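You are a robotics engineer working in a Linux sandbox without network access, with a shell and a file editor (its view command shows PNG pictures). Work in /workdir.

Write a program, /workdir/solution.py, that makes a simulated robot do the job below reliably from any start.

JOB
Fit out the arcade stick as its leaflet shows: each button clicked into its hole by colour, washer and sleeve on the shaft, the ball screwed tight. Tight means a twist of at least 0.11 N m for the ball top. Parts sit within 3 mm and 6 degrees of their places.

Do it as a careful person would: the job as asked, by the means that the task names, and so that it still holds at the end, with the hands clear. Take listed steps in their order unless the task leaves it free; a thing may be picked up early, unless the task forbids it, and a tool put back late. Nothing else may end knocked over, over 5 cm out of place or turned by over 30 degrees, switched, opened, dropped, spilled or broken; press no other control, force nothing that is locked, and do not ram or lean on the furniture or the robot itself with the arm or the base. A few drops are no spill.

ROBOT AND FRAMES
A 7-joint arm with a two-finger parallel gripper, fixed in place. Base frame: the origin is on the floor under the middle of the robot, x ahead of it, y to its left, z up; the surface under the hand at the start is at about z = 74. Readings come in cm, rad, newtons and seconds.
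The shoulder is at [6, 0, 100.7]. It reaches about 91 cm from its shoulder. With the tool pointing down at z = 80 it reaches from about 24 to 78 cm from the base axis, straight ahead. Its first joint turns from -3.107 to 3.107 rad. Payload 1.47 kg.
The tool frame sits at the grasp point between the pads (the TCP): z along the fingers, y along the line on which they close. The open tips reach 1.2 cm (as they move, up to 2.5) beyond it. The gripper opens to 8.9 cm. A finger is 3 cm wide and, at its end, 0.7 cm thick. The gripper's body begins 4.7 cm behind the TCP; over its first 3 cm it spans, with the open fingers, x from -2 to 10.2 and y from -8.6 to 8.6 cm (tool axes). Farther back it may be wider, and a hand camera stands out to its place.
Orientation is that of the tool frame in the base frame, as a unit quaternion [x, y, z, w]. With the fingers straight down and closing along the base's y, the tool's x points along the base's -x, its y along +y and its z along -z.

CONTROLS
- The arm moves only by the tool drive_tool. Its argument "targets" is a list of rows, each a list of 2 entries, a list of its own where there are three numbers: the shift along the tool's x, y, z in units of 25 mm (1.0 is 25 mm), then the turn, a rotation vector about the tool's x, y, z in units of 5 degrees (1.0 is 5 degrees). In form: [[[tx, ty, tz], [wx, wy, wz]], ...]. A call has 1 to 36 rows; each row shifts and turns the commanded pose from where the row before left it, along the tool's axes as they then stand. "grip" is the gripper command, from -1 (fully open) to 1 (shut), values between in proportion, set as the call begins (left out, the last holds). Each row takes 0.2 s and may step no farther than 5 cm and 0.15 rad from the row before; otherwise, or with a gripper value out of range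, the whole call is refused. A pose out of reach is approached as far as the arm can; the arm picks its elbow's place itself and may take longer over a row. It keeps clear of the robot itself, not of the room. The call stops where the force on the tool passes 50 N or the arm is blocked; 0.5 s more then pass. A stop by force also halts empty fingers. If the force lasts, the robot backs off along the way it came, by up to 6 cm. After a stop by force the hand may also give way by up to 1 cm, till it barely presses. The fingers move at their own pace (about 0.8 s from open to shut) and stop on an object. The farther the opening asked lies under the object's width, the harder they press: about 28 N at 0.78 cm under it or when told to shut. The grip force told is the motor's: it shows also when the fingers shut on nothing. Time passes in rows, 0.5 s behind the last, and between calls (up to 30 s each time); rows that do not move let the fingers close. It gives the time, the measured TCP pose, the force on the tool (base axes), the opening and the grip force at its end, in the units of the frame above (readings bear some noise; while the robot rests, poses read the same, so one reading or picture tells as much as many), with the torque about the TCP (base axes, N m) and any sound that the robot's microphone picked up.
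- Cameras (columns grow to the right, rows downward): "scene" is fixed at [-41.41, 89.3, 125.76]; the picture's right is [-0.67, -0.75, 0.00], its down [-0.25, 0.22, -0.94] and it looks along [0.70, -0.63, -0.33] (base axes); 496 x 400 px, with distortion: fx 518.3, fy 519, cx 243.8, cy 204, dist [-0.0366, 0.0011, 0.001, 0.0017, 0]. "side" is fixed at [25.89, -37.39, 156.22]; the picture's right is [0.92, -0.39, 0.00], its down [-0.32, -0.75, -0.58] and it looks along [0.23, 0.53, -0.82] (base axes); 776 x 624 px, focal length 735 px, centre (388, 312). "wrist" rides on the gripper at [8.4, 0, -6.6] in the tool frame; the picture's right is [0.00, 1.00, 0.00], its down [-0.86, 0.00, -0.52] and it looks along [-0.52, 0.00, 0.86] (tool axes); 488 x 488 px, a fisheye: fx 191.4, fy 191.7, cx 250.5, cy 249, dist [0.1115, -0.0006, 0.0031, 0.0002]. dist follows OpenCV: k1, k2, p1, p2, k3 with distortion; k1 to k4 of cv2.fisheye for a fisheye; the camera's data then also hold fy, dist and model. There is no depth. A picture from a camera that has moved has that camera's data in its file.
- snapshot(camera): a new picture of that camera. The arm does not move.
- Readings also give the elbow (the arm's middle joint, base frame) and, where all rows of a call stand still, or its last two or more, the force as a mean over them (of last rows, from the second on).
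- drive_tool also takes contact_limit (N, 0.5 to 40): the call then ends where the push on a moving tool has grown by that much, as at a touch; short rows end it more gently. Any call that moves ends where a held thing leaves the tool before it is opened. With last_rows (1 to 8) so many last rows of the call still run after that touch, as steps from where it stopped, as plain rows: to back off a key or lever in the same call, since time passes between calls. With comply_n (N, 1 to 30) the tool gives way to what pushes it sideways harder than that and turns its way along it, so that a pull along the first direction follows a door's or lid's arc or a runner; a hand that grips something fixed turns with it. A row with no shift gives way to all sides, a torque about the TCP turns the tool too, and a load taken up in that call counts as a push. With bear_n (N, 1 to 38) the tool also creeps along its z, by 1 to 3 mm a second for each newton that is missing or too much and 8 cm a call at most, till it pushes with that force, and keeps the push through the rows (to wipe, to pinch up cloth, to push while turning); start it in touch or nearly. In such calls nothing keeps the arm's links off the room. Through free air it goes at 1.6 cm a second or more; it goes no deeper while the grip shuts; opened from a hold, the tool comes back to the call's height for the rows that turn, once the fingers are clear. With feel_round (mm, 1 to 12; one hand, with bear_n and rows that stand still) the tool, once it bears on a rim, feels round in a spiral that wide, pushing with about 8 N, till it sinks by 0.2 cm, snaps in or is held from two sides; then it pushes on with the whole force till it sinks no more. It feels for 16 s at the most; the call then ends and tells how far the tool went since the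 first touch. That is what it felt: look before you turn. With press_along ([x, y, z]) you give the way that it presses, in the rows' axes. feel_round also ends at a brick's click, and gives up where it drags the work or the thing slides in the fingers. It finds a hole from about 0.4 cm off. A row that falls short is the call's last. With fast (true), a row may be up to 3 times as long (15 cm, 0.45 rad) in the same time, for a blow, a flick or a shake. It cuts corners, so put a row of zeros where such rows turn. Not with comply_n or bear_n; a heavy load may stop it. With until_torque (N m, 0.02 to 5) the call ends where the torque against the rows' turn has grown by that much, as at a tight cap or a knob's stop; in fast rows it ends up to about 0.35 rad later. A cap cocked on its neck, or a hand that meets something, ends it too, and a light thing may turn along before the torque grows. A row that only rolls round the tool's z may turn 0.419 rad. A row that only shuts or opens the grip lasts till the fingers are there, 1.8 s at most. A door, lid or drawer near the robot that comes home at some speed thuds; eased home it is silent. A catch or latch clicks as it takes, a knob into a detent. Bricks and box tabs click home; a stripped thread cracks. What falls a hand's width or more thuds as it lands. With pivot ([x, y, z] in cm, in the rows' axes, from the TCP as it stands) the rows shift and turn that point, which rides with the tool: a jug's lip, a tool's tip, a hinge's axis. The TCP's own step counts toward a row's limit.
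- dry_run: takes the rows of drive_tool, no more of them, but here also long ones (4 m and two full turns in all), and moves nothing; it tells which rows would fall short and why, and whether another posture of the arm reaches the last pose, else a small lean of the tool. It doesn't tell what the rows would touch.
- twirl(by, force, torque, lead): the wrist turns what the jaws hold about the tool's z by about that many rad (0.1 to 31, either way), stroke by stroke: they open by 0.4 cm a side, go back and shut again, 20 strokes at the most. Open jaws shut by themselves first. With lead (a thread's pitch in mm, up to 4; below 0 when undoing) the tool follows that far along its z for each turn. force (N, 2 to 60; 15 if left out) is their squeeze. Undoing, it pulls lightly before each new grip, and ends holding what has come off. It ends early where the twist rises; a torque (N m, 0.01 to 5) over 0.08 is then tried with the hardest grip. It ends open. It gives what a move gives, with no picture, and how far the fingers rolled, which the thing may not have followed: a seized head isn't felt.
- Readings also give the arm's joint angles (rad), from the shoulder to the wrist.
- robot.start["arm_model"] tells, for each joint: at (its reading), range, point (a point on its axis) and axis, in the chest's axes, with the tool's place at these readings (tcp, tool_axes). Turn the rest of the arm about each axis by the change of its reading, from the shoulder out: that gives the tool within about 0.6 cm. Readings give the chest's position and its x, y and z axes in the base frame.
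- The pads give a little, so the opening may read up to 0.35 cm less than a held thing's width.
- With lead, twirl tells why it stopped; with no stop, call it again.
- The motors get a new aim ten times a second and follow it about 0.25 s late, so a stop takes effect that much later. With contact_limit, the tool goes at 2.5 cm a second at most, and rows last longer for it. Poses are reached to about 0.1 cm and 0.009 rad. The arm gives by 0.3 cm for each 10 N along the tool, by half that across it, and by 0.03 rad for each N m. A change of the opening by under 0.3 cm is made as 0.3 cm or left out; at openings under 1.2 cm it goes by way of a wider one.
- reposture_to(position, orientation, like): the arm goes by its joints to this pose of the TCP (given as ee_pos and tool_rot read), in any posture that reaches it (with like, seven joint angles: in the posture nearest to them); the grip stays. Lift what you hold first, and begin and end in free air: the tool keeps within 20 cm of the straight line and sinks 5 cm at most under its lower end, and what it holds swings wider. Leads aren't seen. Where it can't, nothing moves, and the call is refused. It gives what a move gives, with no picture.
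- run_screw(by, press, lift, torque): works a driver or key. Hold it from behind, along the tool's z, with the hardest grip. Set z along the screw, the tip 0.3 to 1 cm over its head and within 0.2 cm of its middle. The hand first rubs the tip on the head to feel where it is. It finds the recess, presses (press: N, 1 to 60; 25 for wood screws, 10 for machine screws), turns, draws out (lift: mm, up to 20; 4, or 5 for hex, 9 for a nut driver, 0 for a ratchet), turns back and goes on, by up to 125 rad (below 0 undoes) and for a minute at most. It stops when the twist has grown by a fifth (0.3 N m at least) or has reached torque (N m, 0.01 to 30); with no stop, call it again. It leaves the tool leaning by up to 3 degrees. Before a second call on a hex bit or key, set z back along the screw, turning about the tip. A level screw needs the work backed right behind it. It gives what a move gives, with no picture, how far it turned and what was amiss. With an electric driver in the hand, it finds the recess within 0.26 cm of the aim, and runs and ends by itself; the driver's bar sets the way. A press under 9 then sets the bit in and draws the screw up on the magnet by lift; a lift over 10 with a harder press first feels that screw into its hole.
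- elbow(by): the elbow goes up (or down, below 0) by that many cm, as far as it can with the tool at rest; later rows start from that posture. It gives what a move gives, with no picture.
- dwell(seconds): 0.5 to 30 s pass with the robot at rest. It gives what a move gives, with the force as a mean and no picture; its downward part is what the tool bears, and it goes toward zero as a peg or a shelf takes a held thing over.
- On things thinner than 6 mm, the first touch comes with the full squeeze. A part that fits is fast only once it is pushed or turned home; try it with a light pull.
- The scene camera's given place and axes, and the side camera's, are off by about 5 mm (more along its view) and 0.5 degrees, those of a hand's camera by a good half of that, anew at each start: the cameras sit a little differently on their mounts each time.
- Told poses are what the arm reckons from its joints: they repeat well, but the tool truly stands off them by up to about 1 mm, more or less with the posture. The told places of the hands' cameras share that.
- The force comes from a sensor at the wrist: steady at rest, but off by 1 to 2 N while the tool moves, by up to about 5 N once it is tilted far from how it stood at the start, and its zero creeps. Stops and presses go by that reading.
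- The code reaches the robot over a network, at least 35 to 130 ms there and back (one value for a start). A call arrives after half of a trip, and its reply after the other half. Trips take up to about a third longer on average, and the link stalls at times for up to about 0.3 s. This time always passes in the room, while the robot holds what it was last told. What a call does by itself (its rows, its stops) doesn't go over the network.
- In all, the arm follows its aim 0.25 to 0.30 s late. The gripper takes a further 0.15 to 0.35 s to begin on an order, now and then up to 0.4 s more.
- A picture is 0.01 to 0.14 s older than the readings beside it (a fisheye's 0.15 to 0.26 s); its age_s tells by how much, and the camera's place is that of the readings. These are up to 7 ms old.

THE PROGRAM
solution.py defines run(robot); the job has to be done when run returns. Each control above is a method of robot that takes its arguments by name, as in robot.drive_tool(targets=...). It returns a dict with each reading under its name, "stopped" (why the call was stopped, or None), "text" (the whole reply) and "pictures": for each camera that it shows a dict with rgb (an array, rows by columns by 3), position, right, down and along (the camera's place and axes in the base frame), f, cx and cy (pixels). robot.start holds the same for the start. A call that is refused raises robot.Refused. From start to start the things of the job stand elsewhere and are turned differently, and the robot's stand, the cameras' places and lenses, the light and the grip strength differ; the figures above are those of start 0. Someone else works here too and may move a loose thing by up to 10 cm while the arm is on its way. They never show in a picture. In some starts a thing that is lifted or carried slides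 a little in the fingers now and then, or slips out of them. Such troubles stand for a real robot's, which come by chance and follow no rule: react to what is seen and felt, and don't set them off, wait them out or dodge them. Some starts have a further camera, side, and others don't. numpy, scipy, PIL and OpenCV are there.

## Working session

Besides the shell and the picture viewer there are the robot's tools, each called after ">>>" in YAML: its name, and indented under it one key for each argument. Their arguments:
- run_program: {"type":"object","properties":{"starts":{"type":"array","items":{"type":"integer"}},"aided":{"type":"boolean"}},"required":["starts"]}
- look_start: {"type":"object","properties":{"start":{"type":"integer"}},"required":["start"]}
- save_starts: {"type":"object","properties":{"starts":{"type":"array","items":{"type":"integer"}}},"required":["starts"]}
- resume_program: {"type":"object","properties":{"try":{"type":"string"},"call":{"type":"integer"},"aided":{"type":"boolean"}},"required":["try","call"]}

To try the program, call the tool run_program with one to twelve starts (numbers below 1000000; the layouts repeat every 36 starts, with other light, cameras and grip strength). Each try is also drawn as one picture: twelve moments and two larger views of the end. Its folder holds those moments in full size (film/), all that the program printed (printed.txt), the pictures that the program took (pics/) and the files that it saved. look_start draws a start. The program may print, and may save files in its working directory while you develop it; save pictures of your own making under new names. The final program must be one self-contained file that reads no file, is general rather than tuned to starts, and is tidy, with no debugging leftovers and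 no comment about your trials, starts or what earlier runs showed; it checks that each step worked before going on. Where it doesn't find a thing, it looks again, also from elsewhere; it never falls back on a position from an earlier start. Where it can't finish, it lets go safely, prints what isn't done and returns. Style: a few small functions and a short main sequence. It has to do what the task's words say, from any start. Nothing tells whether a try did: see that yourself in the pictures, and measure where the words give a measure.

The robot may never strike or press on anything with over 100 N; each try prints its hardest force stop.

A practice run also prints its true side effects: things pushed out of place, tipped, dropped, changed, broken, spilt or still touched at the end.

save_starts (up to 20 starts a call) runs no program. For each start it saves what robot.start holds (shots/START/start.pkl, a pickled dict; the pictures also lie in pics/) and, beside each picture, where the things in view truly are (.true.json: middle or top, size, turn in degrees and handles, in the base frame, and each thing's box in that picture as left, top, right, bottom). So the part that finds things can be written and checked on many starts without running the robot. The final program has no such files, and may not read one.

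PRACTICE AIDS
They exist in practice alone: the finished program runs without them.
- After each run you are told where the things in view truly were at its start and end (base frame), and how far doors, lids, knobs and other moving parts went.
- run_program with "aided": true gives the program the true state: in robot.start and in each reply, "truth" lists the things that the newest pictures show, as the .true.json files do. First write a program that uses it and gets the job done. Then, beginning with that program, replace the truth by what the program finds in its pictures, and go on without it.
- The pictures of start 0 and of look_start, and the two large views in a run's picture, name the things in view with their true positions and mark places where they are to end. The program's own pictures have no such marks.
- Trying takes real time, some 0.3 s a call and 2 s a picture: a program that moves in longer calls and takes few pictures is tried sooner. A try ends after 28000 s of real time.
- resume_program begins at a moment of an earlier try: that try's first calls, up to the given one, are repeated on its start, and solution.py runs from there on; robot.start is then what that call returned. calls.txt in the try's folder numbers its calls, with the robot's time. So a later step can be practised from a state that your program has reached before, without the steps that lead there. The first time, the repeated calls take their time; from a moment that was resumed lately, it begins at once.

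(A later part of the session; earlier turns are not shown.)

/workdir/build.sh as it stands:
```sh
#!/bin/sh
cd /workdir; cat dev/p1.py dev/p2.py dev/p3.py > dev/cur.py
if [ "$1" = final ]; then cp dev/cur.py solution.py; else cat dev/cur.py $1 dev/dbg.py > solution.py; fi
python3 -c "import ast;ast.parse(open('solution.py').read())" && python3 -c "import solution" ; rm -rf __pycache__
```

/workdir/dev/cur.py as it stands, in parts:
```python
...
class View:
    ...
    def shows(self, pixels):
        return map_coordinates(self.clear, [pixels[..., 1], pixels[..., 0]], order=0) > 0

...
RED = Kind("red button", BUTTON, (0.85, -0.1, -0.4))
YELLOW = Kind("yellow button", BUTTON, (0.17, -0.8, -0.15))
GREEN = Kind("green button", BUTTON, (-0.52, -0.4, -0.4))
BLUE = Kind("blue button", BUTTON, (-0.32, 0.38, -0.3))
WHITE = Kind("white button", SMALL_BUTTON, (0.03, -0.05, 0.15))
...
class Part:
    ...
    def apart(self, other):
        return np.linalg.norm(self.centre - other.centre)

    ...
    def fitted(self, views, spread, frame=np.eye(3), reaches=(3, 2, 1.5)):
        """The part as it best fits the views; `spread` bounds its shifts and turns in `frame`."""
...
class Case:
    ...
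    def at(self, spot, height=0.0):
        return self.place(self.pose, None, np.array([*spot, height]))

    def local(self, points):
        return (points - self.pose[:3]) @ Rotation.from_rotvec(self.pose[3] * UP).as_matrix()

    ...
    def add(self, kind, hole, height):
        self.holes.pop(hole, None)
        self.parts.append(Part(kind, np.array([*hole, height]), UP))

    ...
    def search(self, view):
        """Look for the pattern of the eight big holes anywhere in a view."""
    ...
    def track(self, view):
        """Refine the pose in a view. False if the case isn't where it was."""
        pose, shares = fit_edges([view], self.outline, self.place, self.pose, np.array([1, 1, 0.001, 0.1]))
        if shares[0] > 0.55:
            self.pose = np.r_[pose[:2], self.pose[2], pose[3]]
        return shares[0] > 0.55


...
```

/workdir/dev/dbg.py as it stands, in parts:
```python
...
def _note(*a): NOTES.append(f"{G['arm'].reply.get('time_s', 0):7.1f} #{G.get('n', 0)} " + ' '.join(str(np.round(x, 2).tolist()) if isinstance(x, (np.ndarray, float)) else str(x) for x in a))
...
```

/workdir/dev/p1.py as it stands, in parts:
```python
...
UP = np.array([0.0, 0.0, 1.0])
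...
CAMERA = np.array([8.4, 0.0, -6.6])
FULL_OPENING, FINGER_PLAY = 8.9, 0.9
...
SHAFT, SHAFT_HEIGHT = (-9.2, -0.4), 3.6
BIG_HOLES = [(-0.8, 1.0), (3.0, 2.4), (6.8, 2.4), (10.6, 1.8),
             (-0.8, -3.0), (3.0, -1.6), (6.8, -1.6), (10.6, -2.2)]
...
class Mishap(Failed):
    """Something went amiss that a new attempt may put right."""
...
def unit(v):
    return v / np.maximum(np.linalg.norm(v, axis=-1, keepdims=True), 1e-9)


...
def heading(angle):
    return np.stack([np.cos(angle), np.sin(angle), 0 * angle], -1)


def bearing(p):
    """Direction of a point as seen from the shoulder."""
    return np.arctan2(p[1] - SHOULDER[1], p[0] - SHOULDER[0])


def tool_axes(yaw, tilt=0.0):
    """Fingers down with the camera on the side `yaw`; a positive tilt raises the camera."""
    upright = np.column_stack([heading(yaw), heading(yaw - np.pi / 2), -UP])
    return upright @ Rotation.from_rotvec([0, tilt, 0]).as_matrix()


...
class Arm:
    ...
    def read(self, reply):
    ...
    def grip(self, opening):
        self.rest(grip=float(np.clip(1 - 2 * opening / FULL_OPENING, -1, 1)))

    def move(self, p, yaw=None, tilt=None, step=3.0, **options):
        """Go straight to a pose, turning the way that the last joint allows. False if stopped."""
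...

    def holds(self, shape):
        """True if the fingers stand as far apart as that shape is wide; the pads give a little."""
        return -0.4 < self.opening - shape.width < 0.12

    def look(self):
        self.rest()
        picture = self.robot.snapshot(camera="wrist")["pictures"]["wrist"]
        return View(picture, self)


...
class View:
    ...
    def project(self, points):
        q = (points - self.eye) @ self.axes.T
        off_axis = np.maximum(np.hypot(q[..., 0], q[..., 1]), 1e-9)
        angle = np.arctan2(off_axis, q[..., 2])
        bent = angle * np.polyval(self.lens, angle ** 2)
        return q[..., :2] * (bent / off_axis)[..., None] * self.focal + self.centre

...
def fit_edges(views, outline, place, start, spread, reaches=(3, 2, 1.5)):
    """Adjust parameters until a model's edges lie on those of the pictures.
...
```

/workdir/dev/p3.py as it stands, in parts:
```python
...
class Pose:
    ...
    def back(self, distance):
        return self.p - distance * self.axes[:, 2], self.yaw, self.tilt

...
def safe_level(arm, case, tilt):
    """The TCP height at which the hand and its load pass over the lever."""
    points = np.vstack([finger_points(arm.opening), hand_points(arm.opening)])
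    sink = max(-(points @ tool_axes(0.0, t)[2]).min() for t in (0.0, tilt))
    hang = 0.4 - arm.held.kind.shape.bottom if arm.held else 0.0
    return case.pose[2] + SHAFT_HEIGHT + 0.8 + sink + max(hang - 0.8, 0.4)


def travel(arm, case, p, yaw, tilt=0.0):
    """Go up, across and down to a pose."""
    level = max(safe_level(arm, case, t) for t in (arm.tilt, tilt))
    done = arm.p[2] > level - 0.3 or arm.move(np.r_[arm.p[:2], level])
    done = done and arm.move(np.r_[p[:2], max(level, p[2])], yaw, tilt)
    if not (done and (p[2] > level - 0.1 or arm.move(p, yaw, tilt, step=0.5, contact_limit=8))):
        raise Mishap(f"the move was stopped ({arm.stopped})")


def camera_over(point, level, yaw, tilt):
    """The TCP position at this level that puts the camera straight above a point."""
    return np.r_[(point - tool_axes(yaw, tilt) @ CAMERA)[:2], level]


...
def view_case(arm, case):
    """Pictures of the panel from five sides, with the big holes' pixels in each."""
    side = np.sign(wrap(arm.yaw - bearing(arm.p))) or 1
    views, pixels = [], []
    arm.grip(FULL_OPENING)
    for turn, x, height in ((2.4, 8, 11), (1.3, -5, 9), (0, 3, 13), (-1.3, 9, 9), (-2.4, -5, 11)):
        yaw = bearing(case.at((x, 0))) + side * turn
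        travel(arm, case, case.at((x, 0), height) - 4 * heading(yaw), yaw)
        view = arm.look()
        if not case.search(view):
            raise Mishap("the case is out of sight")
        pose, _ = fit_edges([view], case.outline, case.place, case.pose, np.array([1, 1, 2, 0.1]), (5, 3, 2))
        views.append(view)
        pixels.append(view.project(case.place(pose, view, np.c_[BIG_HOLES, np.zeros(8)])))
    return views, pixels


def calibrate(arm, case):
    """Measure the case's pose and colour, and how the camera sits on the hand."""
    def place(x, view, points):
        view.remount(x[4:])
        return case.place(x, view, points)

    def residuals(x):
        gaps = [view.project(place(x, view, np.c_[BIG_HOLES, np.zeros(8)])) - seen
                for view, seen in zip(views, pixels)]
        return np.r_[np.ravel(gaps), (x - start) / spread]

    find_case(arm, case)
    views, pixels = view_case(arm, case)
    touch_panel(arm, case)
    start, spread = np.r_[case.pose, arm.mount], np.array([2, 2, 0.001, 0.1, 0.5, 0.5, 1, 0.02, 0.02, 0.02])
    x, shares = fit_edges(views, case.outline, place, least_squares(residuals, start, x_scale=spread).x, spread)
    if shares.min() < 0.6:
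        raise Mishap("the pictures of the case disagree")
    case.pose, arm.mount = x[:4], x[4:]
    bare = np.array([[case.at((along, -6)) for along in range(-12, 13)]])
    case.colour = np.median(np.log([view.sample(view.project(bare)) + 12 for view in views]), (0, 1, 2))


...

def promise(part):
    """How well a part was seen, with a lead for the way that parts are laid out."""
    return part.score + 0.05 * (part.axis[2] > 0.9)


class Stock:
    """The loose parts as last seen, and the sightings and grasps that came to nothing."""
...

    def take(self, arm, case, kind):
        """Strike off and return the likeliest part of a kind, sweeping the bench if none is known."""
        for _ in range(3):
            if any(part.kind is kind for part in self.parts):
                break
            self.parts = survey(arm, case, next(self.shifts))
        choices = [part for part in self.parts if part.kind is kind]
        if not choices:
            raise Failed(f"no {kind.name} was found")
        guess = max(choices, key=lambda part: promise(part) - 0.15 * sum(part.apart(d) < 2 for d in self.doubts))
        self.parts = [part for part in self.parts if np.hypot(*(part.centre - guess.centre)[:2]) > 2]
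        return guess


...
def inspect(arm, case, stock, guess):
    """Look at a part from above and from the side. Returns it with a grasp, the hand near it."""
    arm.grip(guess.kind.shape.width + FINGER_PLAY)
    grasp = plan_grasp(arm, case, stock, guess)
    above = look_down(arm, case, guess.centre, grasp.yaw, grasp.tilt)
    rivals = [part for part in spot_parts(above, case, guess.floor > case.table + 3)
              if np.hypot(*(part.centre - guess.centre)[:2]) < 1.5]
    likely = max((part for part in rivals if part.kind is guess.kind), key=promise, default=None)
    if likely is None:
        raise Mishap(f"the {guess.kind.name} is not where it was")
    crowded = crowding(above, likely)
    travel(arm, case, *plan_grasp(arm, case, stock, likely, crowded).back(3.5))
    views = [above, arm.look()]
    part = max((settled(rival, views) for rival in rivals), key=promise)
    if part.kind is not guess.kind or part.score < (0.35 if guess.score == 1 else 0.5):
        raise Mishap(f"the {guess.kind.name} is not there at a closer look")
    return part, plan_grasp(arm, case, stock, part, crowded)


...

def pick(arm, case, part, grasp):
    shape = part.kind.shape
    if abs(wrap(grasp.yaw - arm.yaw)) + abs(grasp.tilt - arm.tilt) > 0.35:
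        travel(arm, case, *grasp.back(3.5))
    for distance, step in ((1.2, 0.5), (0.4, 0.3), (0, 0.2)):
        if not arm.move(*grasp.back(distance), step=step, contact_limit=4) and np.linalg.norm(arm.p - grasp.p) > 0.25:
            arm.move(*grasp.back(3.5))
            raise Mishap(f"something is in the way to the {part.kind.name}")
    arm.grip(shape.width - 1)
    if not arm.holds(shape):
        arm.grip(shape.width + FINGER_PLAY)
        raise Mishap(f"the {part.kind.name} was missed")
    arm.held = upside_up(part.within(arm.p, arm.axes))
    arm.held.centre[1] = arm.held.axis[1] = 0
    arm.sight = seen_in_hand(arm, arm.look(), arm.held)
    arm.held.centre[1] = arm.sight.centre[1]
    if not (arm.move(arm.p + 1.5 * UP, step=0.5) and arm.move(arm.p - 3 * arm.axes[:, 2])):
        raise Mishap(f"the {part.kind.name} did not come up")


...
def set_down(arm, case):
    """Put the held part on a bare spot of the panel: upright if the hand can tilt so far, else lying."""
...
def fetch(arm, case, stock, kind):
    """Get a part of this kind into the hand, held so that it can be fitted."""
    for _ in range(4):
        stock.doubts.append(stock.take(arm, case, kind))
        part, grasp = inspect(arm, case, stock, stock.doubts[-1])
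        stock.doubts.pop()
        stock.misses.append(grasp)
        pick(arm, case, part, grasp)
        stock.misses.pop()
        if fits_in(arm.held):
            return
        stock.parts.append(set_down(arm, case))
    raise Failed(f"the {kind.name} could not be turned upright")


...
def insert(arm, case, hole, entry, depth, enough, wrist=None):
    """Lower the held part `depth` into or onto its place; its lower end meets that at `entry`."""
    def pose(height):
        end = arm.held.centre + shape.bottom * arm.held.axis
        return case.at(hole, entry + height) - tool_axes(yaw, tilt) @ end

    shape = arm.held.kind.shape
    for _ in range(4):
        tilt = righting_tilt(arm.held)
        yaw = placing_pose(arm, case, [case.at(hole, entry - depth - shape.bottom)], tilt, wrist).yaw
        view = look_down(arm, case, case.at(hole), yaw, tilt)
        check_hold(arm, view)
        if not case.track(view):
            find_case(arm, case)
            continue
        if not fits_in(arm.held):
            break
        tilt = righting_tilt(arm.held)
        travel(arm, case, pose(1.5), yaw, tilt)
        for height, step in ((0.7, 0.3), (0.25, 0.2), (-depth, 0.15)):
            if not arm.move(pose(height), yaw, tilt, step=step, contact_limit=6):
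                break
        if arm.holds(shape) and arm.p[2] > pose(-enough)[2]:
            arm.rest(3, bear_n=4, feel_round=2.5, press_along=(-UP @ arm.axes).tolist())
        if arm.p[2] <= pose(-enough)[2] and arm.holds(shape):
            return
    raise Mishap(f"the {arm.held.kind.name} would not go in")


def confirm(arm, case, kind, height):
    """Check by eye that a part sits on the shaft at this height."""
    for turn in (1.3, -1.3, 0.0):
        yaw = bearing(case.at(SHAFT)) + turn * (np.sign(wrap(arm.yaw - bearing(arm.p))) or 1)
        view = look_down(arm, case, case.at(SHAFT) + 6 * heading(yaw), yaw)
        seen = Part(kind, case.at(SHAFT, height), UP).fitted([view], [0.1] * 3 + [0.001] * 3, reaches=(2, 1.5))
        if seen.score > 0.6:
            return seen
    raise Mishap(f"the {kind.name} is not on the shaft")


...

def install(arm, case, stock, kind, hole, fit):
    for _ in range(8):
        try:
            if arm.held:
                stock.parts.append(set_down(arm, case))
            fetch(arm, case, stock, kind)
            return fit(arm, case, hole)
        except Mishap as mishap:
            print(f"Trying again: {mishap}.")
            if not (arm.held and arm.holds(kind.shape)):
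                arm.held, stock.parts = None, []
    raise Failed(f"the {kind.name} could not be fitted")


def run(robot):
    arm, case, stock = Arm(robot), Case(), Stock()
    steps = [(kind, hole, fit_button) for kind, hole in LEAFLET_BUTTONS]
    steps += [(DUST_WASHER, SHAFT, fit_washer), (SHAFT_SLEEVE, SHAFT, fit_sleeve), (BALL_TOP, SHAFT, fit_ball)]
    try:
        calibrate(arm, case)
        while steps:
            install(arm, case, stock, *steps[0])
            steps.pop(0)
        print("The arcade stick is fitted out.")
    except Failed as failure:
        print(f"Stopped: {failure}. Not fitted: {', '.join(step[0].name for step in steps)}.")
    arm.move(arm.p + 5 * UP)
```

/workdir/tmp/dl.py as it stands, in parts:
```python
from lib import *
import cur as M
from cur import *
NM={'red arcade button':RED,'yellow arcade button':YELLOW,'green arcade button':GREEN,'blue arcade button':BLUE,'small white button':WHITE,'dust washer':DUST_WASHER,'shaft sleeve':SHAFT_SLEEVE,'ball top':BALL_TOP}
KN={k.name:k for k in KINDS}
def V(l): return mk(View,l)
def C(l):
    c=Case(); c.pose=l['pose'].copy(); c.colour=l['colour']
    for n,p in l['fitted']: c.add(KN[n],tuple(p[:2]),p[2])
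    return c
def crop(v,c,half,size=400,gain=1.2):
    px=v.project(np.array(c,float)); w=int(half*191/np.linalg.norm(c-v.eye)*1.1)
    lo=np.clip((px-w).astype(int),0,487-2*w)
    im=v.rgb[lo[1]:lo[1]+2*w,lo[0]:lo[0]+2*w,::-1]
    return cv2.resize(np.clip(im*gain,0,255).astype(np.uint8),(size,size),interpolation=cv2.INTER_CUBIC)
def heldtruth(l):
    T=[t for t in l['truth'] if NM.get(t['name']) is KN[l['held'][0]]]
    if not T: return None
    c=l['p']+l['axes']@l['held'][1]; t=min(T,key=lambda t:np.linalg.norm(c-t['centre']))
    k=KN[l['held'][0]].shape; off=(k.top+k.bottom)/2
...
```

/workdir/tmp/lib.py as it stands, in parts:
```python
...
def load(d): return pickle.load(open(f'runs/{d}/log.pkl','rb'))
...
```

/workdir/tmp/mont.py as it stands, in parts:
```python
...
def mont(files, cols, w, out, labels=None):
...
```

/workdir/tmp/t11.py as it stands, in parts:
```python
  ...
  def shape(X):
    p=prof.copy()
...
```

```bash
cd /workdir && python3 - <<'E'
p='/workdir/dev/p3.py'; s=open(p).read()
def rep(a,b):
    global s
    assert a in s,a
    s=s.replace(a,b)
rep("""    for turn, x, height in ((2.4, 8, 11), (1.3, -5, 9), (0, 3, 13), (-1.3, 9, 9), (-2.4, -5, 11)):
        yaw = bearing(case.at((x, 0))) + side * turn
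        travel(arm, case, case.at((x, 0), height) - 4 * heading(yaw), yaw)
        view = arm.look()
        if not case.search(view):
            raise Mishap("the case is out of sight")
        pose, _ = fit_edges([view], case.outline, case.place, case.pose, np.array([1, 1, 2, 0.1]), (5, 3, 2))
        views.append(view)
        pixels.append(view.project(case.place(pose, view, np.c_[BIG_HOLES, np.zeros(8)])))
    return views, pixels
""","""    for turn, ahead, aside, height in ((2.4, 7, 4, 11), (1.3, -1, 0, 9), (0, 3, -5, 13), (-1.3, 8, 0, 9), (-2.4, 2, 4, 11)):
        yaw = bearing(case.at((3, 0))) + side * turn
        travel(arm, case, case.at((3, 0), height) + tool_axes(yaw) @ [ahead - CAMERA[0], aside, 0], yaw)
        view = arm.look()
        if case.search(view):
            pose, _ = fit_edges([view], case.outline, case.place, case.pose, np.array([1, 1, 2, 0.1]), (5, 3, 2))
            views.append(view)
            pixels.append(view.project(case.place(pose, view, np.c_[BIG_HOLES, np.zeros(8)])))
    if len(views) < 4:
        raise Mishap("the case is out of sight")
    return views, pixels
""")
rep('''def promise(part):
    """How well a part was seen, with a lead for the way that parts are laid out."""
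    return part.score + 0.05 * (part.axis[2] > 0.9)


''','')
rep('''    def take(self, arm''','''    def promise(self, part):
        """How well a part was seen, with a lead for the way that parts are laid out."""
        doubts = sum(part.apart(other) < 1 and part.axis @ other.axis > 0.8 for other in self.doubts)
        return part.score + 0.12 * (part.axis[2] > 0.9) - 0.15 * doubts

    def take(self, arm''')
rep("guess = max(choices, key=lambda part: promise(part) - 0.15 * sum(part.apart(d) < 2 for d in self.doubts))","guess = max(choices, key=self.promise)")
s=s.replace("key=promise","key=stock.promise")
rep("    if not arm.holds(shape):\n        arm.grip(shape.width + FINGER_PLAY)","    if not arm.holds(shape, 0.25):\n        stock.doubts.append(part)\n        arm.grip(shape.width + FINGER_PLAY)")
rep("def pick(arm, case, part, grasp)","def pick(arm, case, stock, part, grasp)")
rep("            arm.move(*grasp.back(3.5))\n","            stock.misses.append(grasp)\n            arm.move(*grasp.back(3.5))\n")
rep("        stock.doubts.append(part)\n","        stock.doubts.append(part)\n        stock.misses.append(grasp)\n")
rep("""        stock.doubts.append(stock.take(arm, case, kind))
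        part, grasp = inspect(arm, case, stock, stock.doubts[-1])
        stock.doubts.pop()
        stock.misses.append(grasp)
        pick(arm, case, part, grasp)
        stock.misses.pop()
""","""        guess = stock.take(arm, case, kind)
        stock.doubts.append(guess)
        part, grasp = inspect(arm, case, stock, guess)
        stock.doubts.remove(guess)
        pick(arm, case, stock, part, grasp)
""")
rep("""        guess = stock.take(arm, case, kind)
        stock.doubts.append(guess)
        part, grasp = inspect(arm, case, stock, guess)
        stock.doubts.remove(guess)
""","""        guess = stock.take(arm, case, kind)
        try:
            part, grasp = inspect(arm, case, stock, guess)
        except Mishap:
            stock.doubts.append(guess)
            raise
""")
rep("""        seen = Part(kind, case.at(SHAFT, height), UP).fitted([view], [0.1] * 3 + [0.001] * 3, reaches=(2, 1.5))
""","""        case.track(view)
        seen = Part(kind, case.at(SHAFT, height), UP).fitted([view], [0.3, 0.3, 0.1] + [0.001] * 3, reaches=(5, 3, 1.5))
""")
rep("""        calibrate(arm, case)
        while steps:""","""        persist(lambda: calibrate(arm, case), 3)
        while steps:""")
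rep(s[s.index("def install("):s.index("def run(")],'''def install(arm, case, stock, kind, hole, fit):
    try:
        if arm.held:
            stock.parts.append(set_down(arm, case))
        fetch(arm, case, stock, kind)
        fit(arm, case, hole)
    except Mishap:
        if not (arm.held and arm.holds(kind.shape)):
            arm.held, stock.parts = None, []
        raise


def persist(step, attempts):
    """Repeat a step until it passes without a mishap."""
    for _ in range(attempts - 1):
        try:
            return step()
        except Mishap as mishap:
            print(f"Trying again: {mishap}.")
    return step()


''')
rep("            install(arm, case, stock, *steps[0])\n","            persist(lambda: install(arm, case, stock, *steps[0]), 9)\n")
rep('''raise Mishap(f"the move was stopped ({arm.stopped})")''','''raise Mishap("the move was stopped" if not arm.held or arm.holds(arm.held.kind.shape) else "the part slipped out")''')
open(p,'w').write(s)
p='/workdir/dev/p1.py'; s=open(p).read()
rep('''    def holds(self, shape):
        """True if the fingers stand as far apart as that shape is wide; the pads give a little."""
        return -0.4 < self.opening - shape.width < 0.12
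''','''    def holds(self, shape, slack=0.8):
        """True if the fingers, told to squeeze, are kept about as far apart as that shape is wide."""
        return -slack < self.opening - shape.width < 0.15
''')
open(p,'w').write(s)
E
cat > dev/e7.py <<'E'

# experiment: drop every part once on the way
_rng = np.random.default_rng()
_dropped = set()
_look_down = look_down
def look_down(arm, case, point, yaw, tilt=0.0):
    key = len(case.parts), arm.held and arm.held.kind.name
    if arm.held and key not in _dropped and arm.held.kind in DROP:
        _dropped.add(key)
        level = safe_level(arm, case, arm.tilt); w = arm.held.kind.shape.width
        goal = camera_over(point, level, yaw, 0.0); f = _rng.uniform(0.0, 1.0)
        arm.move(np.r_[arm.p[:2], level]); a = arm.p.copy()
        arm.move(a + f * (goal - a))
        arm.move(arm.p + 9 * unit(goal - a), grip=1 - 2 * (w + 0.5) / 8.9)
        arm.grip(w - 1); _note('DROPPED', key, a + f * (goal - a))
    return _look_down(arm, case, point, yaw, tilt)
DROP = [RED, YELLOW, GREEN, BLUE, WHITE]
E
./build.sh dev/e7.py
```

```text
(no output)
```

>>> run_program:
  starts: [22,15,16,17]
  aided: true

```text
start 22: the program ran to its end; ended at 992 s after 636 calls; force stops 0; side effects: none; picture: runs/012_start22/film.png
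truly, at the start (base frame, cm): arcade stick case middle [49.4, 28.4, 78.7], turned 97.0 degrees; dust washer middle [49.2, 52.0, 75.3], turned -90.0 degrees; shaft sleeve middle [56.1, 56.2, 75.6], turned 82.0 degrees; red arcade button middle [50.1, -3.2, 75.8], turned -87.0 degrees; yellow arcade button middle [36.9, 2.9, 75.8], turned -87.0 degrees; green arcade button middle [43.7, -3.5, 75.8], turned -87.0 degrees; blue arcade button middle [56.1, 3.9, 75.8], turned -87.0 degrees; blue arcade button middle [37.3, -3.9, 75.8], turned -87.0 degrees; green arcade button middle [49.7, 3.6, 75.8], turned -87.0 degrees; red arcade button middle [43.3, 3.2, 75.8], turned -87.0 degrees; yellow arcade button middle [56.5, -2.9, 75.8], turned -87.0 degrees; small white button middle [36.4, 52.0, 75.8], turned -90.0 degrees; ball top middle [42.6, 52.0, 76.0], turned -90.0 degrees; lever tray middle [46.0, 52.0, 74.6], turned -90.0 degrees
truly, at the end (base frame, cm): arcade stick case middle [49.4, 28.4, 78.7], turned 97.0 degrees; dust washer middle [49.2, 52.0, 75.3], turned -90.0 degrees; shaft sleeve middle [56.1, 56.2, 75.6], turned 82.0 degrees; red arcade button middle [47.3, 9.3, 75.6], turned 160.0 degrees; yellow arcade button middle [43.0, 25.7, 81.1], turned -102.0 degrees; green arcade button middle [43.7, -3.5, 75.8], turned -87.0 degrees; blue arcade button middle [43.9, 19.4, 81.4], turned 37.0 degrees; blue arcade button middle [46.3, 38.7, 79.3], turned -35.0 degrees; green arcade button middle [46.1, 34.9, 79.3], turned -82.0 degrees; red arcade button middle [48.5, 27.5, 79.3], turned -59.0 degrees; yellow arcade button middle [46.6, 31.1, 79.3], turned -43.0 degrees; small white button middle [36.4, 52.0, 75.8], turned -90.0 degrees; ball top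 middle [42.6, 52.0, 76.0], turned -90.0 degrees; button tray middle [46.7, 0.0, 74.5], turned -87.0 degrees; leaflet middle [77.3, 16.2, 87.3], turned -80.0 degrees; lever tray middle [46.0, 52.0, 74.6], turned -90.0 degrees
Trying again: the red button was lost.
Trying again: the yellow button was lost.
Trying again: the yellow button would not go in.
Trying again: the green button was lost.
Trying again: the blue button was lost.
Trying again: something is in the way to the blue button.
Trying again: the blue button was missed.
Stopped: the blue button could not be turned upright. Not fitted: blue button, green button, red button, yellow button, white button, dust washer, shaft sleeve, ball top.

start 15: the program ran to its end; ended at 732 s after 503 calls; force stops 0; side effects: none; picture: runs/012_start15/film.png
truly, at the start (base frame, cm): arcade stick case middle [32.2, 55.5, 78.7], turned -41.0 degrees; dust washer middle [12.2, 71.6, 75.3], turned -45.0 degrees; shaft sleeve middle [20.0, 74.2, 75.6], turned -150.0 degrees; red arcade button middle [51.2, 32.5, 75.8], turned -49.0 degrees; yellow arcade button middle [37.1, 29.1, 75.8], turned -49.0 degrees; green arcade button middle [46.4, 28.2, 75.8], turned -49.0 degrees; blue arcade button middle [51.5, 41.8, 75.8], turned -49.0 degrees; blue arcade button middle [41.6, 24.0, 75.8], turned -49.0 degrees; green arcade button middle [46.7, 37.6, 75.8], turned -49.0 degrees; red arcade button middle [41.9, 33.3, 75.8], turned -49.0 degrees; yellow arcade button middle [56.0, 36.7, 75.8], turned -49.0 degrees; small white button middle [3.1, 62.5, 75.8], turned -45.0 degrees; ball top middle [7.5, 66.9, 76.0], turned -45.0 degrees; button tray middle [46.5, 32.9, 74.5], turned -49.0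 degrees
truly, at the end (base frame, cm): arcade stick case middle [32.2, 55.5, 78.7], turned -41.0 degrees; dust washer middle [12.2, 71.6, 75.3], turned -45.0 degrees; shaft sleeve middle [20.0, 74.2, 75.6], turned -150.0 degrees; red arcade button middle [48.6, 43.3, 76.2], turned -39.0 degrees; yellow arcade button middle [36.1, 55.4, 79.3], turned -42.0 degrees; green arcade button middle [45.9, 52.1, 81.4], turned 55.0 degrees; blue arcade button middle [29.4, 47.8, 81.4], turned 162.0 degrees; blue arcade button middle [41.5, 50.0, 79.3], turned -31.0 degrees; green arcade button middle [39.0, 52.9, 79.3], turned -31.0 degrees; red arcade button middle [32.3, 56.8, 79.3], turned -28.0 degrees; yellow arcade button middle [63.7, 15.6, 75.4], turned 160.0 degrees; small white button middle [3.1, 62.5, 75.8], turned -45.0 degrees; ball top middle [7.5, 66.9, 76.0], turned -45.0 degrees; button tray middle [46.5, 32.9, 74.5], turned -49.0 degrees; leaflet middle [56.6, 66.1, 87.3], turned -45.0 degrees; lever tray middle [9.9, 69.3, 74.6], turned -45.0 degrees
Trying again: the red button is not there at a closer look.
Trying again: the red button was lost.
Trying again: the yellow button was lost.
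Trying again: the green button was lost.
Trying again: the blue button was lost.
Stopped: the blue button could not be turned upright. Not fitted: blue button, green button, red button, yellow button, white button, dust washer, shaft sleeve, ball top.

start 16: the program ran to its end; ended at 761 s after 551 calls; force stops 0; side effects: ar button4 is still touched; picture: runs/012_start16/film.png
truly, at the start (base frame, cm): arcade stick case middle [51.5, 11.3, 78.7], turned -86.0 degrees; dust washer middle [49.2, 37.0, 75.3], turned -90.0 degrees; shaft sleeve middle [53.5, 40.1, 75.6], turned 12.0 degrees; red arcade button middle [51.7, -17.8, 75.8], turned -86.0 degrees; yellow arcade button middle [38.4, -11.9, 75.8], turned -86.0 degrees; green arcade button middle [45.3, -18.3, 75.8], turned -86.0 degrees; blue arcade button middle [57.6, -10.6, 75.8], turned -86.0 degrees; blue arcade button middle [38.9, -18.7, 75.8], turned -86.0 degrees; green arcade button middle [51.2, -11.0, 75.8], turned -86.0 degrees; red arcade button middle [44.8, -11.5, 75.8], turned -86.0 degrees; yellow arcade button middle [58.1, -17.3, 75.8], turned -86.0 degrees; small white button middle [36.4, 37.0, 75.8], turned -90.0 degrees; ball top middle [42.6, 37.0, 76.0], turned -90.0 degrees; battery cell middle [56.3, -34.4, 74.9], turned -90.0 degrees; button tray middle [48.3, -14.6, 74.5], turned -86.0 degrees; battery cell middle [60.3, -34.4, 74.9], turned -90.0 degrees
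truly, at the end (base frame, cm): arcade stick case middle [51.5, 11.3, 78.7], turned -86.0 degrees; dust washer middle [49.2, 37.0, 75.3], turned -90.0 degrees; shaft sleeve middle [53.5, 40.1, 75.6], turned 12.0 degrees; red arcade button middle [53.9, 0.7, 80.6], turned -92.0 degrees; yellow arcade button middle [41.7, -18.7, 76.0], turned -72.0 degrees; green arcade button middle [54.4, 4.7, 79.3], turned -49.0 degrees; blue arcade button middle [58.8, 5.3, 81.4], turned -39.0 degrees; blue arcade button middle [58.9, 4.4, 89.5], turned -72.0 degrees; green arcade button middle [42.3, -9.9, 76.0], turned -171.0 degrees; red arcade button middle [52.4, 12.2, 79.3], turned -56.0 degrees; yellow arcade button middle [54.1, 8.5, 79.3], turned -58.0 degrees; small white button middle [36.4, 37.0, 75.8], turned -90.0 degrees; ball top middle [42.6, 37.0, 76.0], turned -90.0 degrees; leaflet middle [75.6, -4.4, 87.3], turned -92.0 degrees; button tray middle [48.3, -14.6, 74.5], turned -86.0 degrees; lever tray middle [46.0, 37.0, 74.6], turned -90.0 degrees
Trying again: the red button was lost.
Trying again: the yellow button was lost.
Trying again: the green button was lost.
Trying again: the blue button was lost.
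Trying again: the move was stopped.
Trying again: the move was stopped.
Trying again: the move was stopped.
Trying again: the move was stopped.
Trying again: the move was stopped.
Trying again: the move was stopped.
Trying again: the move was stopped.
Stopped: the move was stopped. Not fitted: blue button, blue button, green button, red button, yellow button, white button, dust washer, shaft sleeve, ball top.

start 17: the program ran to its end; ended at 808 s after 585 calls; force stops 0; side effects: ar button4 is still touched; picture: runs/012_start17/film.png
truly, at the start (base frame, cm): arcade stick case middle [26.4, 59.4, 78.7], turned -48.0 degrees; dust washer middle [8.6, 75.1, 75.3], turned -45.0 degrees; shaft sleeve middle [14.4, 74.6, 75.6], turned -50.0 degrees; red arcade button middle [50.1, 36.8, 75.8], turned -42.0 degrees; yellow arcade button middle [36.5, 31.9, 75.8], turned -42.0 degrees; green arcade button middle [45.8, 32.1, 75.8], turned -42.0 degrees; blue arcade button middle [49.3, 46.1, 75.8], turned -42.0 degrees; blue arcade button middle [41.5, 27.3, 75.8], turned -42.0 degrees; green arcade button middle [45.1, 41.4, 75.8], turned -42.0 degrees; red arcade button middle [40.8, 36.6, 75.8], turned -42.0 degrees; yellow arcade button middle [54.4, 41.6, 75.8], turned -42.0 degrees; small white button middle [-0.4, 66.0, 75.8], turned -45.0 degrees; ball top middle [4.0, 70.4, 76.0], turned -45.0 degrees
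truly, at the end (base frame, cm): arcade stick case middle [26.4, 59.4, 78.7], turned -48.0 degrees; dust washer middle [6.7, 76.1, 75.0], turned -46.0 degrees; shaft sleeve middle [14.4, 74.6, 75.6], turned -50.0 degrees; red arcade button middle [26.6, 60.7, 79.3], turned -7.0 degrees; yellow arcade button middle [38.0, 47.4, 75.4], turned 122.0 degrees; green arcade button middle [21.7, 51.8, 81.2], turned -7.0 degrees; blue arcade button middle [34.8, 52.7, 79.3], turned -28.0 degrees; blue arcade button middle [23.2, 52.7, 89.1], turned 30.0 degrees; green arcade button middle [32.7, 55.9, 79.3], turned -39.0 degrees; red arcade button middle [46.5, 36.5, 75.8], turned 30.0 degrees; yellow arcade button middle [30.2, 58.8, 79.3], turned -14.0 degrees; small white button middle [-0.4, 66.0, 75.8], turned -45.0 degrees; ball top middle [4.0, 70.4, 76.0], turned -45.0 degrees; leaflet middle [47.2, 71.7, 87.3], turned -44.0 degrees; button tray middle [45.4, 36.7, 74.5], turned -42.0 degrees; lever tray middle [6.4, 72.8, 74.6], turned -45.0 degrees
Trying again: the red button was lost.
Trying again: the yellow button was lost.
Trying again: the green button was lost.
Trying again: the move was stopped.
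Trying again: the move was stopped.
Trying again: the move was stopped.
Trying again: the move was stopped.
Trying again: the move was stopped.
Trying again: the green button is not where it was.
Trying again: the blue button was lost.
Trying again: the blue button was lost.
Trying again: the move was stopped.
Trying again: the move was stopped.
Trying again: the move was stopped.
Trying again: the move was stopped.
Trying again: the move was stopped.
Trying again: the move was stopped.
Trying again: the move was stopped.
Stopped: the move was stopped. Not fitted: blue button, green button, red button, yellow button, white button, dust washer, shaft sleeve, ball top.
```

```bash
cd /workdir; for s in 22 15; do echo == $s; awk '/DROPPED \(3/{f=1} f' runs/012_start$s/notes.txt | grep -v "case v\|settled\|fetch v\|survey" | tail -34 | cut -c1-190 | sed 's/stopped in row.*//; s/install.//' ; done
```

```text
== 22
  662.5 #420 insert v77  [0.03, 0.04, -0.74] F [-0.3, -0.3, 0.3]
  671.5 #425     fit_button/move/drive [46.26, 38.74, 83.12] open 0.0 F [-1.1, -0.5, 2.1] snap 
  721.2 #456 inspect v85 blue button[67.46, -4.54, 76.06][0.0, 0.0, 1.0]s0.50 grasp rel1.20 t0
  732.2 #461     fetch/pick/move/drive [67.49, -4.59, 78.93] open 4.16 F [-0.3, 0.4, 0.0] None 
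  733.2 #462 pick RAISED something is in the way to the blue button open 4.16 [67.45, -4.45, 81.61]
  733.2 #462 fetch RAISED something is in the way to the blue button open 4.16 [67.45, -4.45, 81.61]
  783.9 #492 inspect v93 blue button[67.47, -4.47, 76.06][-0.0, 0.0, 1.0]s0.58 grasp rel-1.95 t0
  799.6 #500 pick RAISED the blue button was missed open 4.19 [67.49, -4.43, 78.09]
  799.6 #500 fetch RAISED the blue button was missed open 4.19 [67.49, -4.43, 78.09]
  877.1 #549 inspect v107 blue button[67.47, -4.26, 74.78][0.0, -0.08, -1.0]s0.57 grasp rel-1.50 t-0.5
  884.4 #555 seen_in_hand v108 blue button[0.89, -0.02, 1.86][0.56, 0.0, 0.83]s0.74
  887.1 #557 pick v108  blue button[0.9, -0.02, 2.01][0.54, 0.0, 0.84]s0.57 3.33
  887.1 #557 placing_pose v108 grasp rel-1.40 t1.0668521198911587
  896.7 #561     fetch/set_down/move/drive [42.66, 20.39, 82.42] open 3.33 F [1.1, 0.2, 1.2] None 
  899.6 #563 set_down v108 blue button[44.01, 18.64, 81.44][0.62, -0.78, 0.07]s1.00
  909.0 #571 inspect v110 blue button[44.55, 18.21, 81.44][0.63, -0.77, 0.1]s0.69 grasp rel-1.33 t0.12
  918.5 #579 seen_in_hand v111 blue button[-0.05, 0.0, 1.7][1.0, -0.0, -0.01]s0.65
  921.2 #581 pick v111  blue button[-0.03, 0.0, 1.93][1.0, 0.0, 0.02]s0.69 3.28
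  921.2 #581 placing_pose v111 grasp rel-1.35 t0.09087251935577711
  929.4 #585     fetch/set_down/move/drive [55.78, 32.31, 83.34] open 3.28 F [-0.3, 0.1, 1.1] None 
  932.1 #587 set_down v111 blue button[55.91, 32.23, 81.44][0.71, -0.7, 0.07]s1.00
  940.4 #596 inspect v113 blue button[55.79, 32.38, 81.44][0.72, -0.69, 0.1]s0.69 grasp rel-1.35 t0.12
  949.4 #604 seen_in_hand v114 blue button[-0.05, -0.02, 1.92][1.0, -0.0, 0.0]s0.86
  952.1 #606 pick v114  blue button[-0.01, -0.02, 2.04][1.0, 0.0, 0.02]s0.69 3.33
  952.1 #606 placing_pose v114 grasp rel-1.35 t0.09118843523530606
  960.2 #610     fetch/set_down/move/drive [43.89, 18.71, 83.42] open 3.33 F [0.0, 0.2, 0.8] None 
  962.9 #612 set_down v114 blue button[44.01, 18.64, 81.44][0.62, -0.78, 0.07]s1.00
  971.9 #621 inspect v116 blue button[43.85, 18.57, 81.44][0.61, -0.79, 0.1]s0.71 grasp rel-1.36 t-0.24
  979.2 #627 seen_in_hand v117 blue button[0.0, -0.02, 1.96][0.93, 0.0, -0.37]s0.71
  981.7 #629 pick v117  blue button[0.01, -0.02, 2.03][0.94, 0.0, -0.33]s0.71 3.28
  981.7 #629 placing_pose v117 grasp rel-1.34 t-0.27031112655918244
  988.5 #633     fetch/set_down/move/drive [44.36, 18.26, 83.37] open 3.28 F [0.0, 0.0, 0.5] None 
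  991.2 #635 set_down v117 blue button[44.01, 18.64, 81.44][0.62, -0.78, 0.07]s1.00
  991.2 #635 fetch RAISED the blue button could not be turned upright open 3.97 [44.38, 18.23, 86.39]
== 15
  549.5 #382     fit_button/insert/move/drive [41.64, 49.87, 85.28] open 3.28 F [-0.8, -0.7, 1.8] None 
  566.5 #383 placing_pose v81 grasp rel-1.65 t0.006214103659065534
  569.6 #387 seen_in_hand v82 blue button[-0.04, -0.01, 1.84][-0.02, -0.0, -1.0]s0.82
  574.5 #390     fit_button/insert/move/drive [41.57, 50.08, 85.08] open 3.28 F [-1.0, -0.3, 2.1] None 
  587.9 #391     fit_button/insert/rest/drive [41.74, 49.54, 84.51] open 3.28 F [-1.0, -0.8, 1.4] None 
  587.9 #391 placing_pose v82 grasp rel-1.65 t0.006214103659065534
  590.9 #395 seen_in_hand v83 blue button[-0.02, -0.01, 1.92][0.11, -0.0, -0.99]s0.81
  598.7 #400 insert v83  [0.04, -0.07, -0.77] F [-0.7, 0.9, -0.2]
  606.9 #405     fit_button/move/drive [41.55, 50.0, 83.12] open 0.0 F [-1.2, -0.9, 1.3] snap 
  619.9 #416 inspect v85 blue button[34.42, 46.84, 80.55][-0.01, -0.02, -1.0]s0.73 grasp rel-0.45 t-0.5
  626.5 #422 seen_in_hand v86 blue button[0.91, 0.07, 1.83][0.44, 0.0, 0.9]s0.85
  629.0 #424 pick v86  blue button[0.93, 0.07, 1.92][0.46, 0.0, 0.89]s0.73 3.28
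  629.0 #424 placing_pose v86 grasp rel-0.47 t1.1591362742566922
  638.0 #428     fetch/set_down/move/drive [19.57, 54.61, 82.15] open 3.28 F [-0.1, -0.5, 0.1] None 
  640.5 #430 set_down v86 blue button[21.05, 56.21, 81.41][0.65, 0.76, 0.07]s1.00
  649.5 #438 inspect v88 blue button[21.25, 56.48, 81.41][0.63, 0.77, 0.1]s0.72 grasp rel-0.41 t-0.24
  658.0 #446 seen_in_hand v89 blue button[0.04, 0.06, 1.88][0.93, 0.0, -0.37]s0.75
  660.5 #448 pick v89  blue button[0.04, 0.06, 1.98][0.94, 0.0, -0.33]s0.72 3.28
  660.5 #448 placing_pose v89 grasp rel-0.45 t-0.26855251867257124
  667.8 #452     fetch/set_down/move/drive [30.36, 48.58, 83.29] open 3.28 F [-0.2, 0.2, 0.5] None 
  670.4 #454 set_down v89 blue button[30.01, 48.23, 81.41][0.79, 0.61, 0.07]s1.00
  680.5 #463 inspect v91 blue button[30.04, 48.08, 81.41][0.8, 0.59, 0.1]s0.76 grasp rel-0.47 t-0.24
  690.7 #471 seen_in_hand v92 blue button[-0.02, 0.02, 1.87][0.92, 0.0, -0.38]s0.75
  693.0 #473 pick v92  blue button[-0.01, 0.02, 2.0][0.94, 0.0, -0.33]s0.76 3.28
  693.0 #473 placing_pose v92 grasp rel-0.45 t-0.2684601607375403
  700.5 #477     fetch/set_down/move/drive [21.39, 56.66, 83.3] open 3.28 F [-0.4, 0.1, 0.3] None 
  703.0 #479 set_down v92 blue button[21.05, 56.21, 81.41][0.65, 0.76, 0.07]s1.00
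  711.5 #488 inspect v94 blue button[20.91, 56.34, 81.41][0.64, 0.77, 0.1]s0.73 grasp rel-0.43 t-0.24
  718.3 #494 seen_in_hand v95 blue button[-0.04, 0.01, 1.89][0.93, 0.0, -0.38]s0.73
  720.8 #496 pick v95  blue button[-0.04, 0.01, 2.03][0.94, 0.0, -0.33]s0.73 3.28
  720.8 #496 placing_pose v95 grasp rel-0.45 t-0.2645500962542138
  728.1 #500     fetch/set_down/move/drive [30.55, 48.58, 83.35] open 3.28 F [-0.2, -0.2, 0.7] None 
  730.6 #502 set_down v95 blue button[30.01, 48.23, 81.41][0.79, 0.61, 0.07]s1.00
  730.6 #502 fetch RAISED the blue button could not be turned upright open 3.96 [30.53, 48.58, 86.27]
```

```bash
cd /workdir && for s in 16 17; do echo == $s; grep -v "case v\|settled\|fetch v\|survey" runs/012_start$s/notes.txt | grep -m2 -B9 "move was stopped" | cut -c1-330 | sed 's/install.//; s/the commanded.*//' ; done
```

```text
== 16
  516.8 #362 placing_pose v65 grasp rel-1.65 t-0.007234599513325334
  522.1 #366 DROPPED (3, 'blue button') [55.4, 3.81, 88.38]
  523.9 #369 insert RAISED the blue button was lost open 2.28 [54.64, 9.24, 88.31]
  568.5 #397 inspect v74 blue button[38.51, -19.02, 76.47][0.0, 0.0, 1.0]s0.74 grasp rel0.75 t0
  574.9 #403 seen_in_hand v75 blue button[-0.02, -0.09, 2.05][0.14, 0.0, -0.99]s0.63
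  577.3 #405 pick v75  blue button[-0.03, -0.09, 2.0][0.0, 0.0, -1.0]s0.74 3.27
  577.3 #405 placing_pose v75 grasp rel0.75 t0.0020488647015126102
  581.0 #409 seen_in_hand v76 blue button[-0.02, -0.04, 2.01][0.1, 0.0, -1.0]s0.87
  584.3 #411     insert/travel/move/drive [54.24, 0.78, 86.42] open 3.27 F [0.0, 0.6, 0.0] None stopped in row 7: the force on the tool changed by as much as was asked; 
  584.3 #411 insert RAISED the move was stopped open 3.27 [54.24, 0.78, 86.42]
  584.3 #411 placing_pose v76 grasp rel0.75 t0.0020488647015126102
  591.1 #415     set_down/move/drive [44.89, 7.76, 83.9] open 3.27 F [0.0, 0.5, 0.1] None stopped in row 9: the force on the tool changed by as much as was asked; 
  593.7 #417 set_down v76 blue button[44.75, 7.75, 81.87][-0.0, -0.0, 1.0]s1.00
  601.8 #424 inspect v78 blue button[44.87, 7.77, 81.87][0.0, 0.0, 1.0]s0.91 grasp rel1.65 t0
  608.3 #430 seen_in_hand v79 blue button[-0.02, 0.03, 1.93][-0.03, 0.0, -1.0]s0.82
  610.8 #432 pick v79  blue button[0.01, 0.03, 1.98][0.0, 0.0, -1.0]s0.91 3.27
  610.8 #432 placing_pose v79 grasp rel1.65 t5.727354422379386e-06
  613.7 #435 seen_in_hand v80 blue button[-0.03, -0.0, 1.98][0.04, 0.0, -1.0]s0.77
  617.0 #437     insert/travel/move/drive [54.09, 0.85, 86.43] open 3.27 F [-0.3, 0.3, 0.4] None stopped in row 7: the force on the tool changed by as much as was asked; 
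  617.0 #437 insert RAISED the move was stopped open 3.27 [54.09, 0.85, 86.43]
== 17
  298.6 #212 placing_pose v43 grasp rel-1.65 t-0.001845538188725775
  303.9 #216 DROPPED (2, 'green button') [33.31, 52.62, 88.31]
  305.9 #219 insert RAISED the green button was lost open 2.38 [25.49, 60.16, 88.36]
  349.3 #247 inspect v52 green button[45.76, 32.05, 76.45][0.0, -0.0, 1.0]s0.82 grasp rel-1.80 t0
  355.8 #253 seen_in_hand v53 green button[-0.02, 0.02, 2.05][0.06, 0.0, -1.0]s0.79
  358.2 #255 pick v53  green button[-0.02, 0.02, 2.07][-0.0, 0.0, -1.0]s0.82 3.27
  358.2 #255 placing_pose v53 grasp rel-1.80 t-0.0005111420186231566
  363.0 #259 seen_in_hand v54 green button[-0.01, 0.01, 2.07][0.09, -0.0, -1.0]s0.85
  366.3 #261     insert/travel/move/drive [32.88, 56.01, 86.83] open 3.27 F [0.2, 0.4, 0.8] None stopped in row 6: the force on the tool changed by as much as was asked; 
  366.3 #261 insert RAISED the move was stopped open 3.27 [32.88, 56.01, 86.83]
  366.3 #261 placing_pose v54 grasp rel-1.80 t-0.0005111420186231566
  373.3 #265     set_down/move/drive [23.18, 52.45, 83.9] open 3.27 F [0.1, 0.3, 0.4] None stopped in row 10: the force on the tool changed by as much as was asked; 
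  376.2 #267 set_down v54 green button[23.17, 52.53, 81.85][0.0, -0.0, 1.0]s1.00
  384.2 #274 inspect v56 green button[23.21, 52.47, 81.85][-0.0, -0.0, 1.0]s0.83 grasp rel-1.50 t0
  391.7 #280 seen_in_hand v57 green button[-0.09, -0.02, 1.99][0.05, -0.0, -1.0]s0.81
  394.0 #282 pick v57  green button[-0.08, -0.02, 2.04][0.0, 0.0, -1.0]s0.83 3.27
  394.0 #282 placing_pose v57 grasp rel-1.50 t0.0019282065148620142
  396.0 #285 seen_in_hand v58 green button[-0.1, -0.0, 2.03][0.08, -0.0, -1.0]s0.83
  400.0 #287     insert/travel/move/drive [32.74, 56.06, 86.8] open 3.27 F [0.3, -0.2, 1.1] None stopped in row 7: the force on the tool changed by as much as was asked; 
  400.0 #287 insert RAISED the move was stopped open 3.27 [32.74, 56.06, 86.8]
```

```bash
cd /workdir && cat > tmp/dr.py <<'E'
from dl import *
import re
ims=[];lab=[]
for d in sorted(glob.glob(f'runs/{sys.argv[1]}*')):
  L=load(d[5:]); seen={}
  drops=[(int(re.search(r'#(\d+)',l).group(1)),re.search(r"'(.*)'",l).group(1)) for l in open(d+'/notes.txt') if 'DROPPED' in l]
  for n,name in drops:
    before=[np.array(t['centre']) for l in L if l['n']<n for t in l['truth'] if NM.get(t['name']) is KN[name]]
    best=None
    for l in L:
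      if not n+4<l['n']<n+34: continue
      for t in l['truth']:
        if NM.get(t['name']) is KN[name] and min(np.linalg.norm(b-t['centre']) for b in before)>.5:
          v=V(l); c=np.array(t['centre']); k=np.hypot(*(v.eye-c)[:2])+50*(not v.shows(v.project(c[None]))[0])
          if best is None or k<best[0]: best=(k,v,c,t['tilt'],C(l).local(c))
    if best: ims.append(crop(best[1],best[2],5,280,1.2)); lab.append(f'{best[3]} {best[4].round(1).tolist()}')
    else: print(d,n,name,'unseen')
mont(ims,5,280,'tmp/o.png',lab)
E
python3 tmp/dr.py 012
```

```text
(no output)
```

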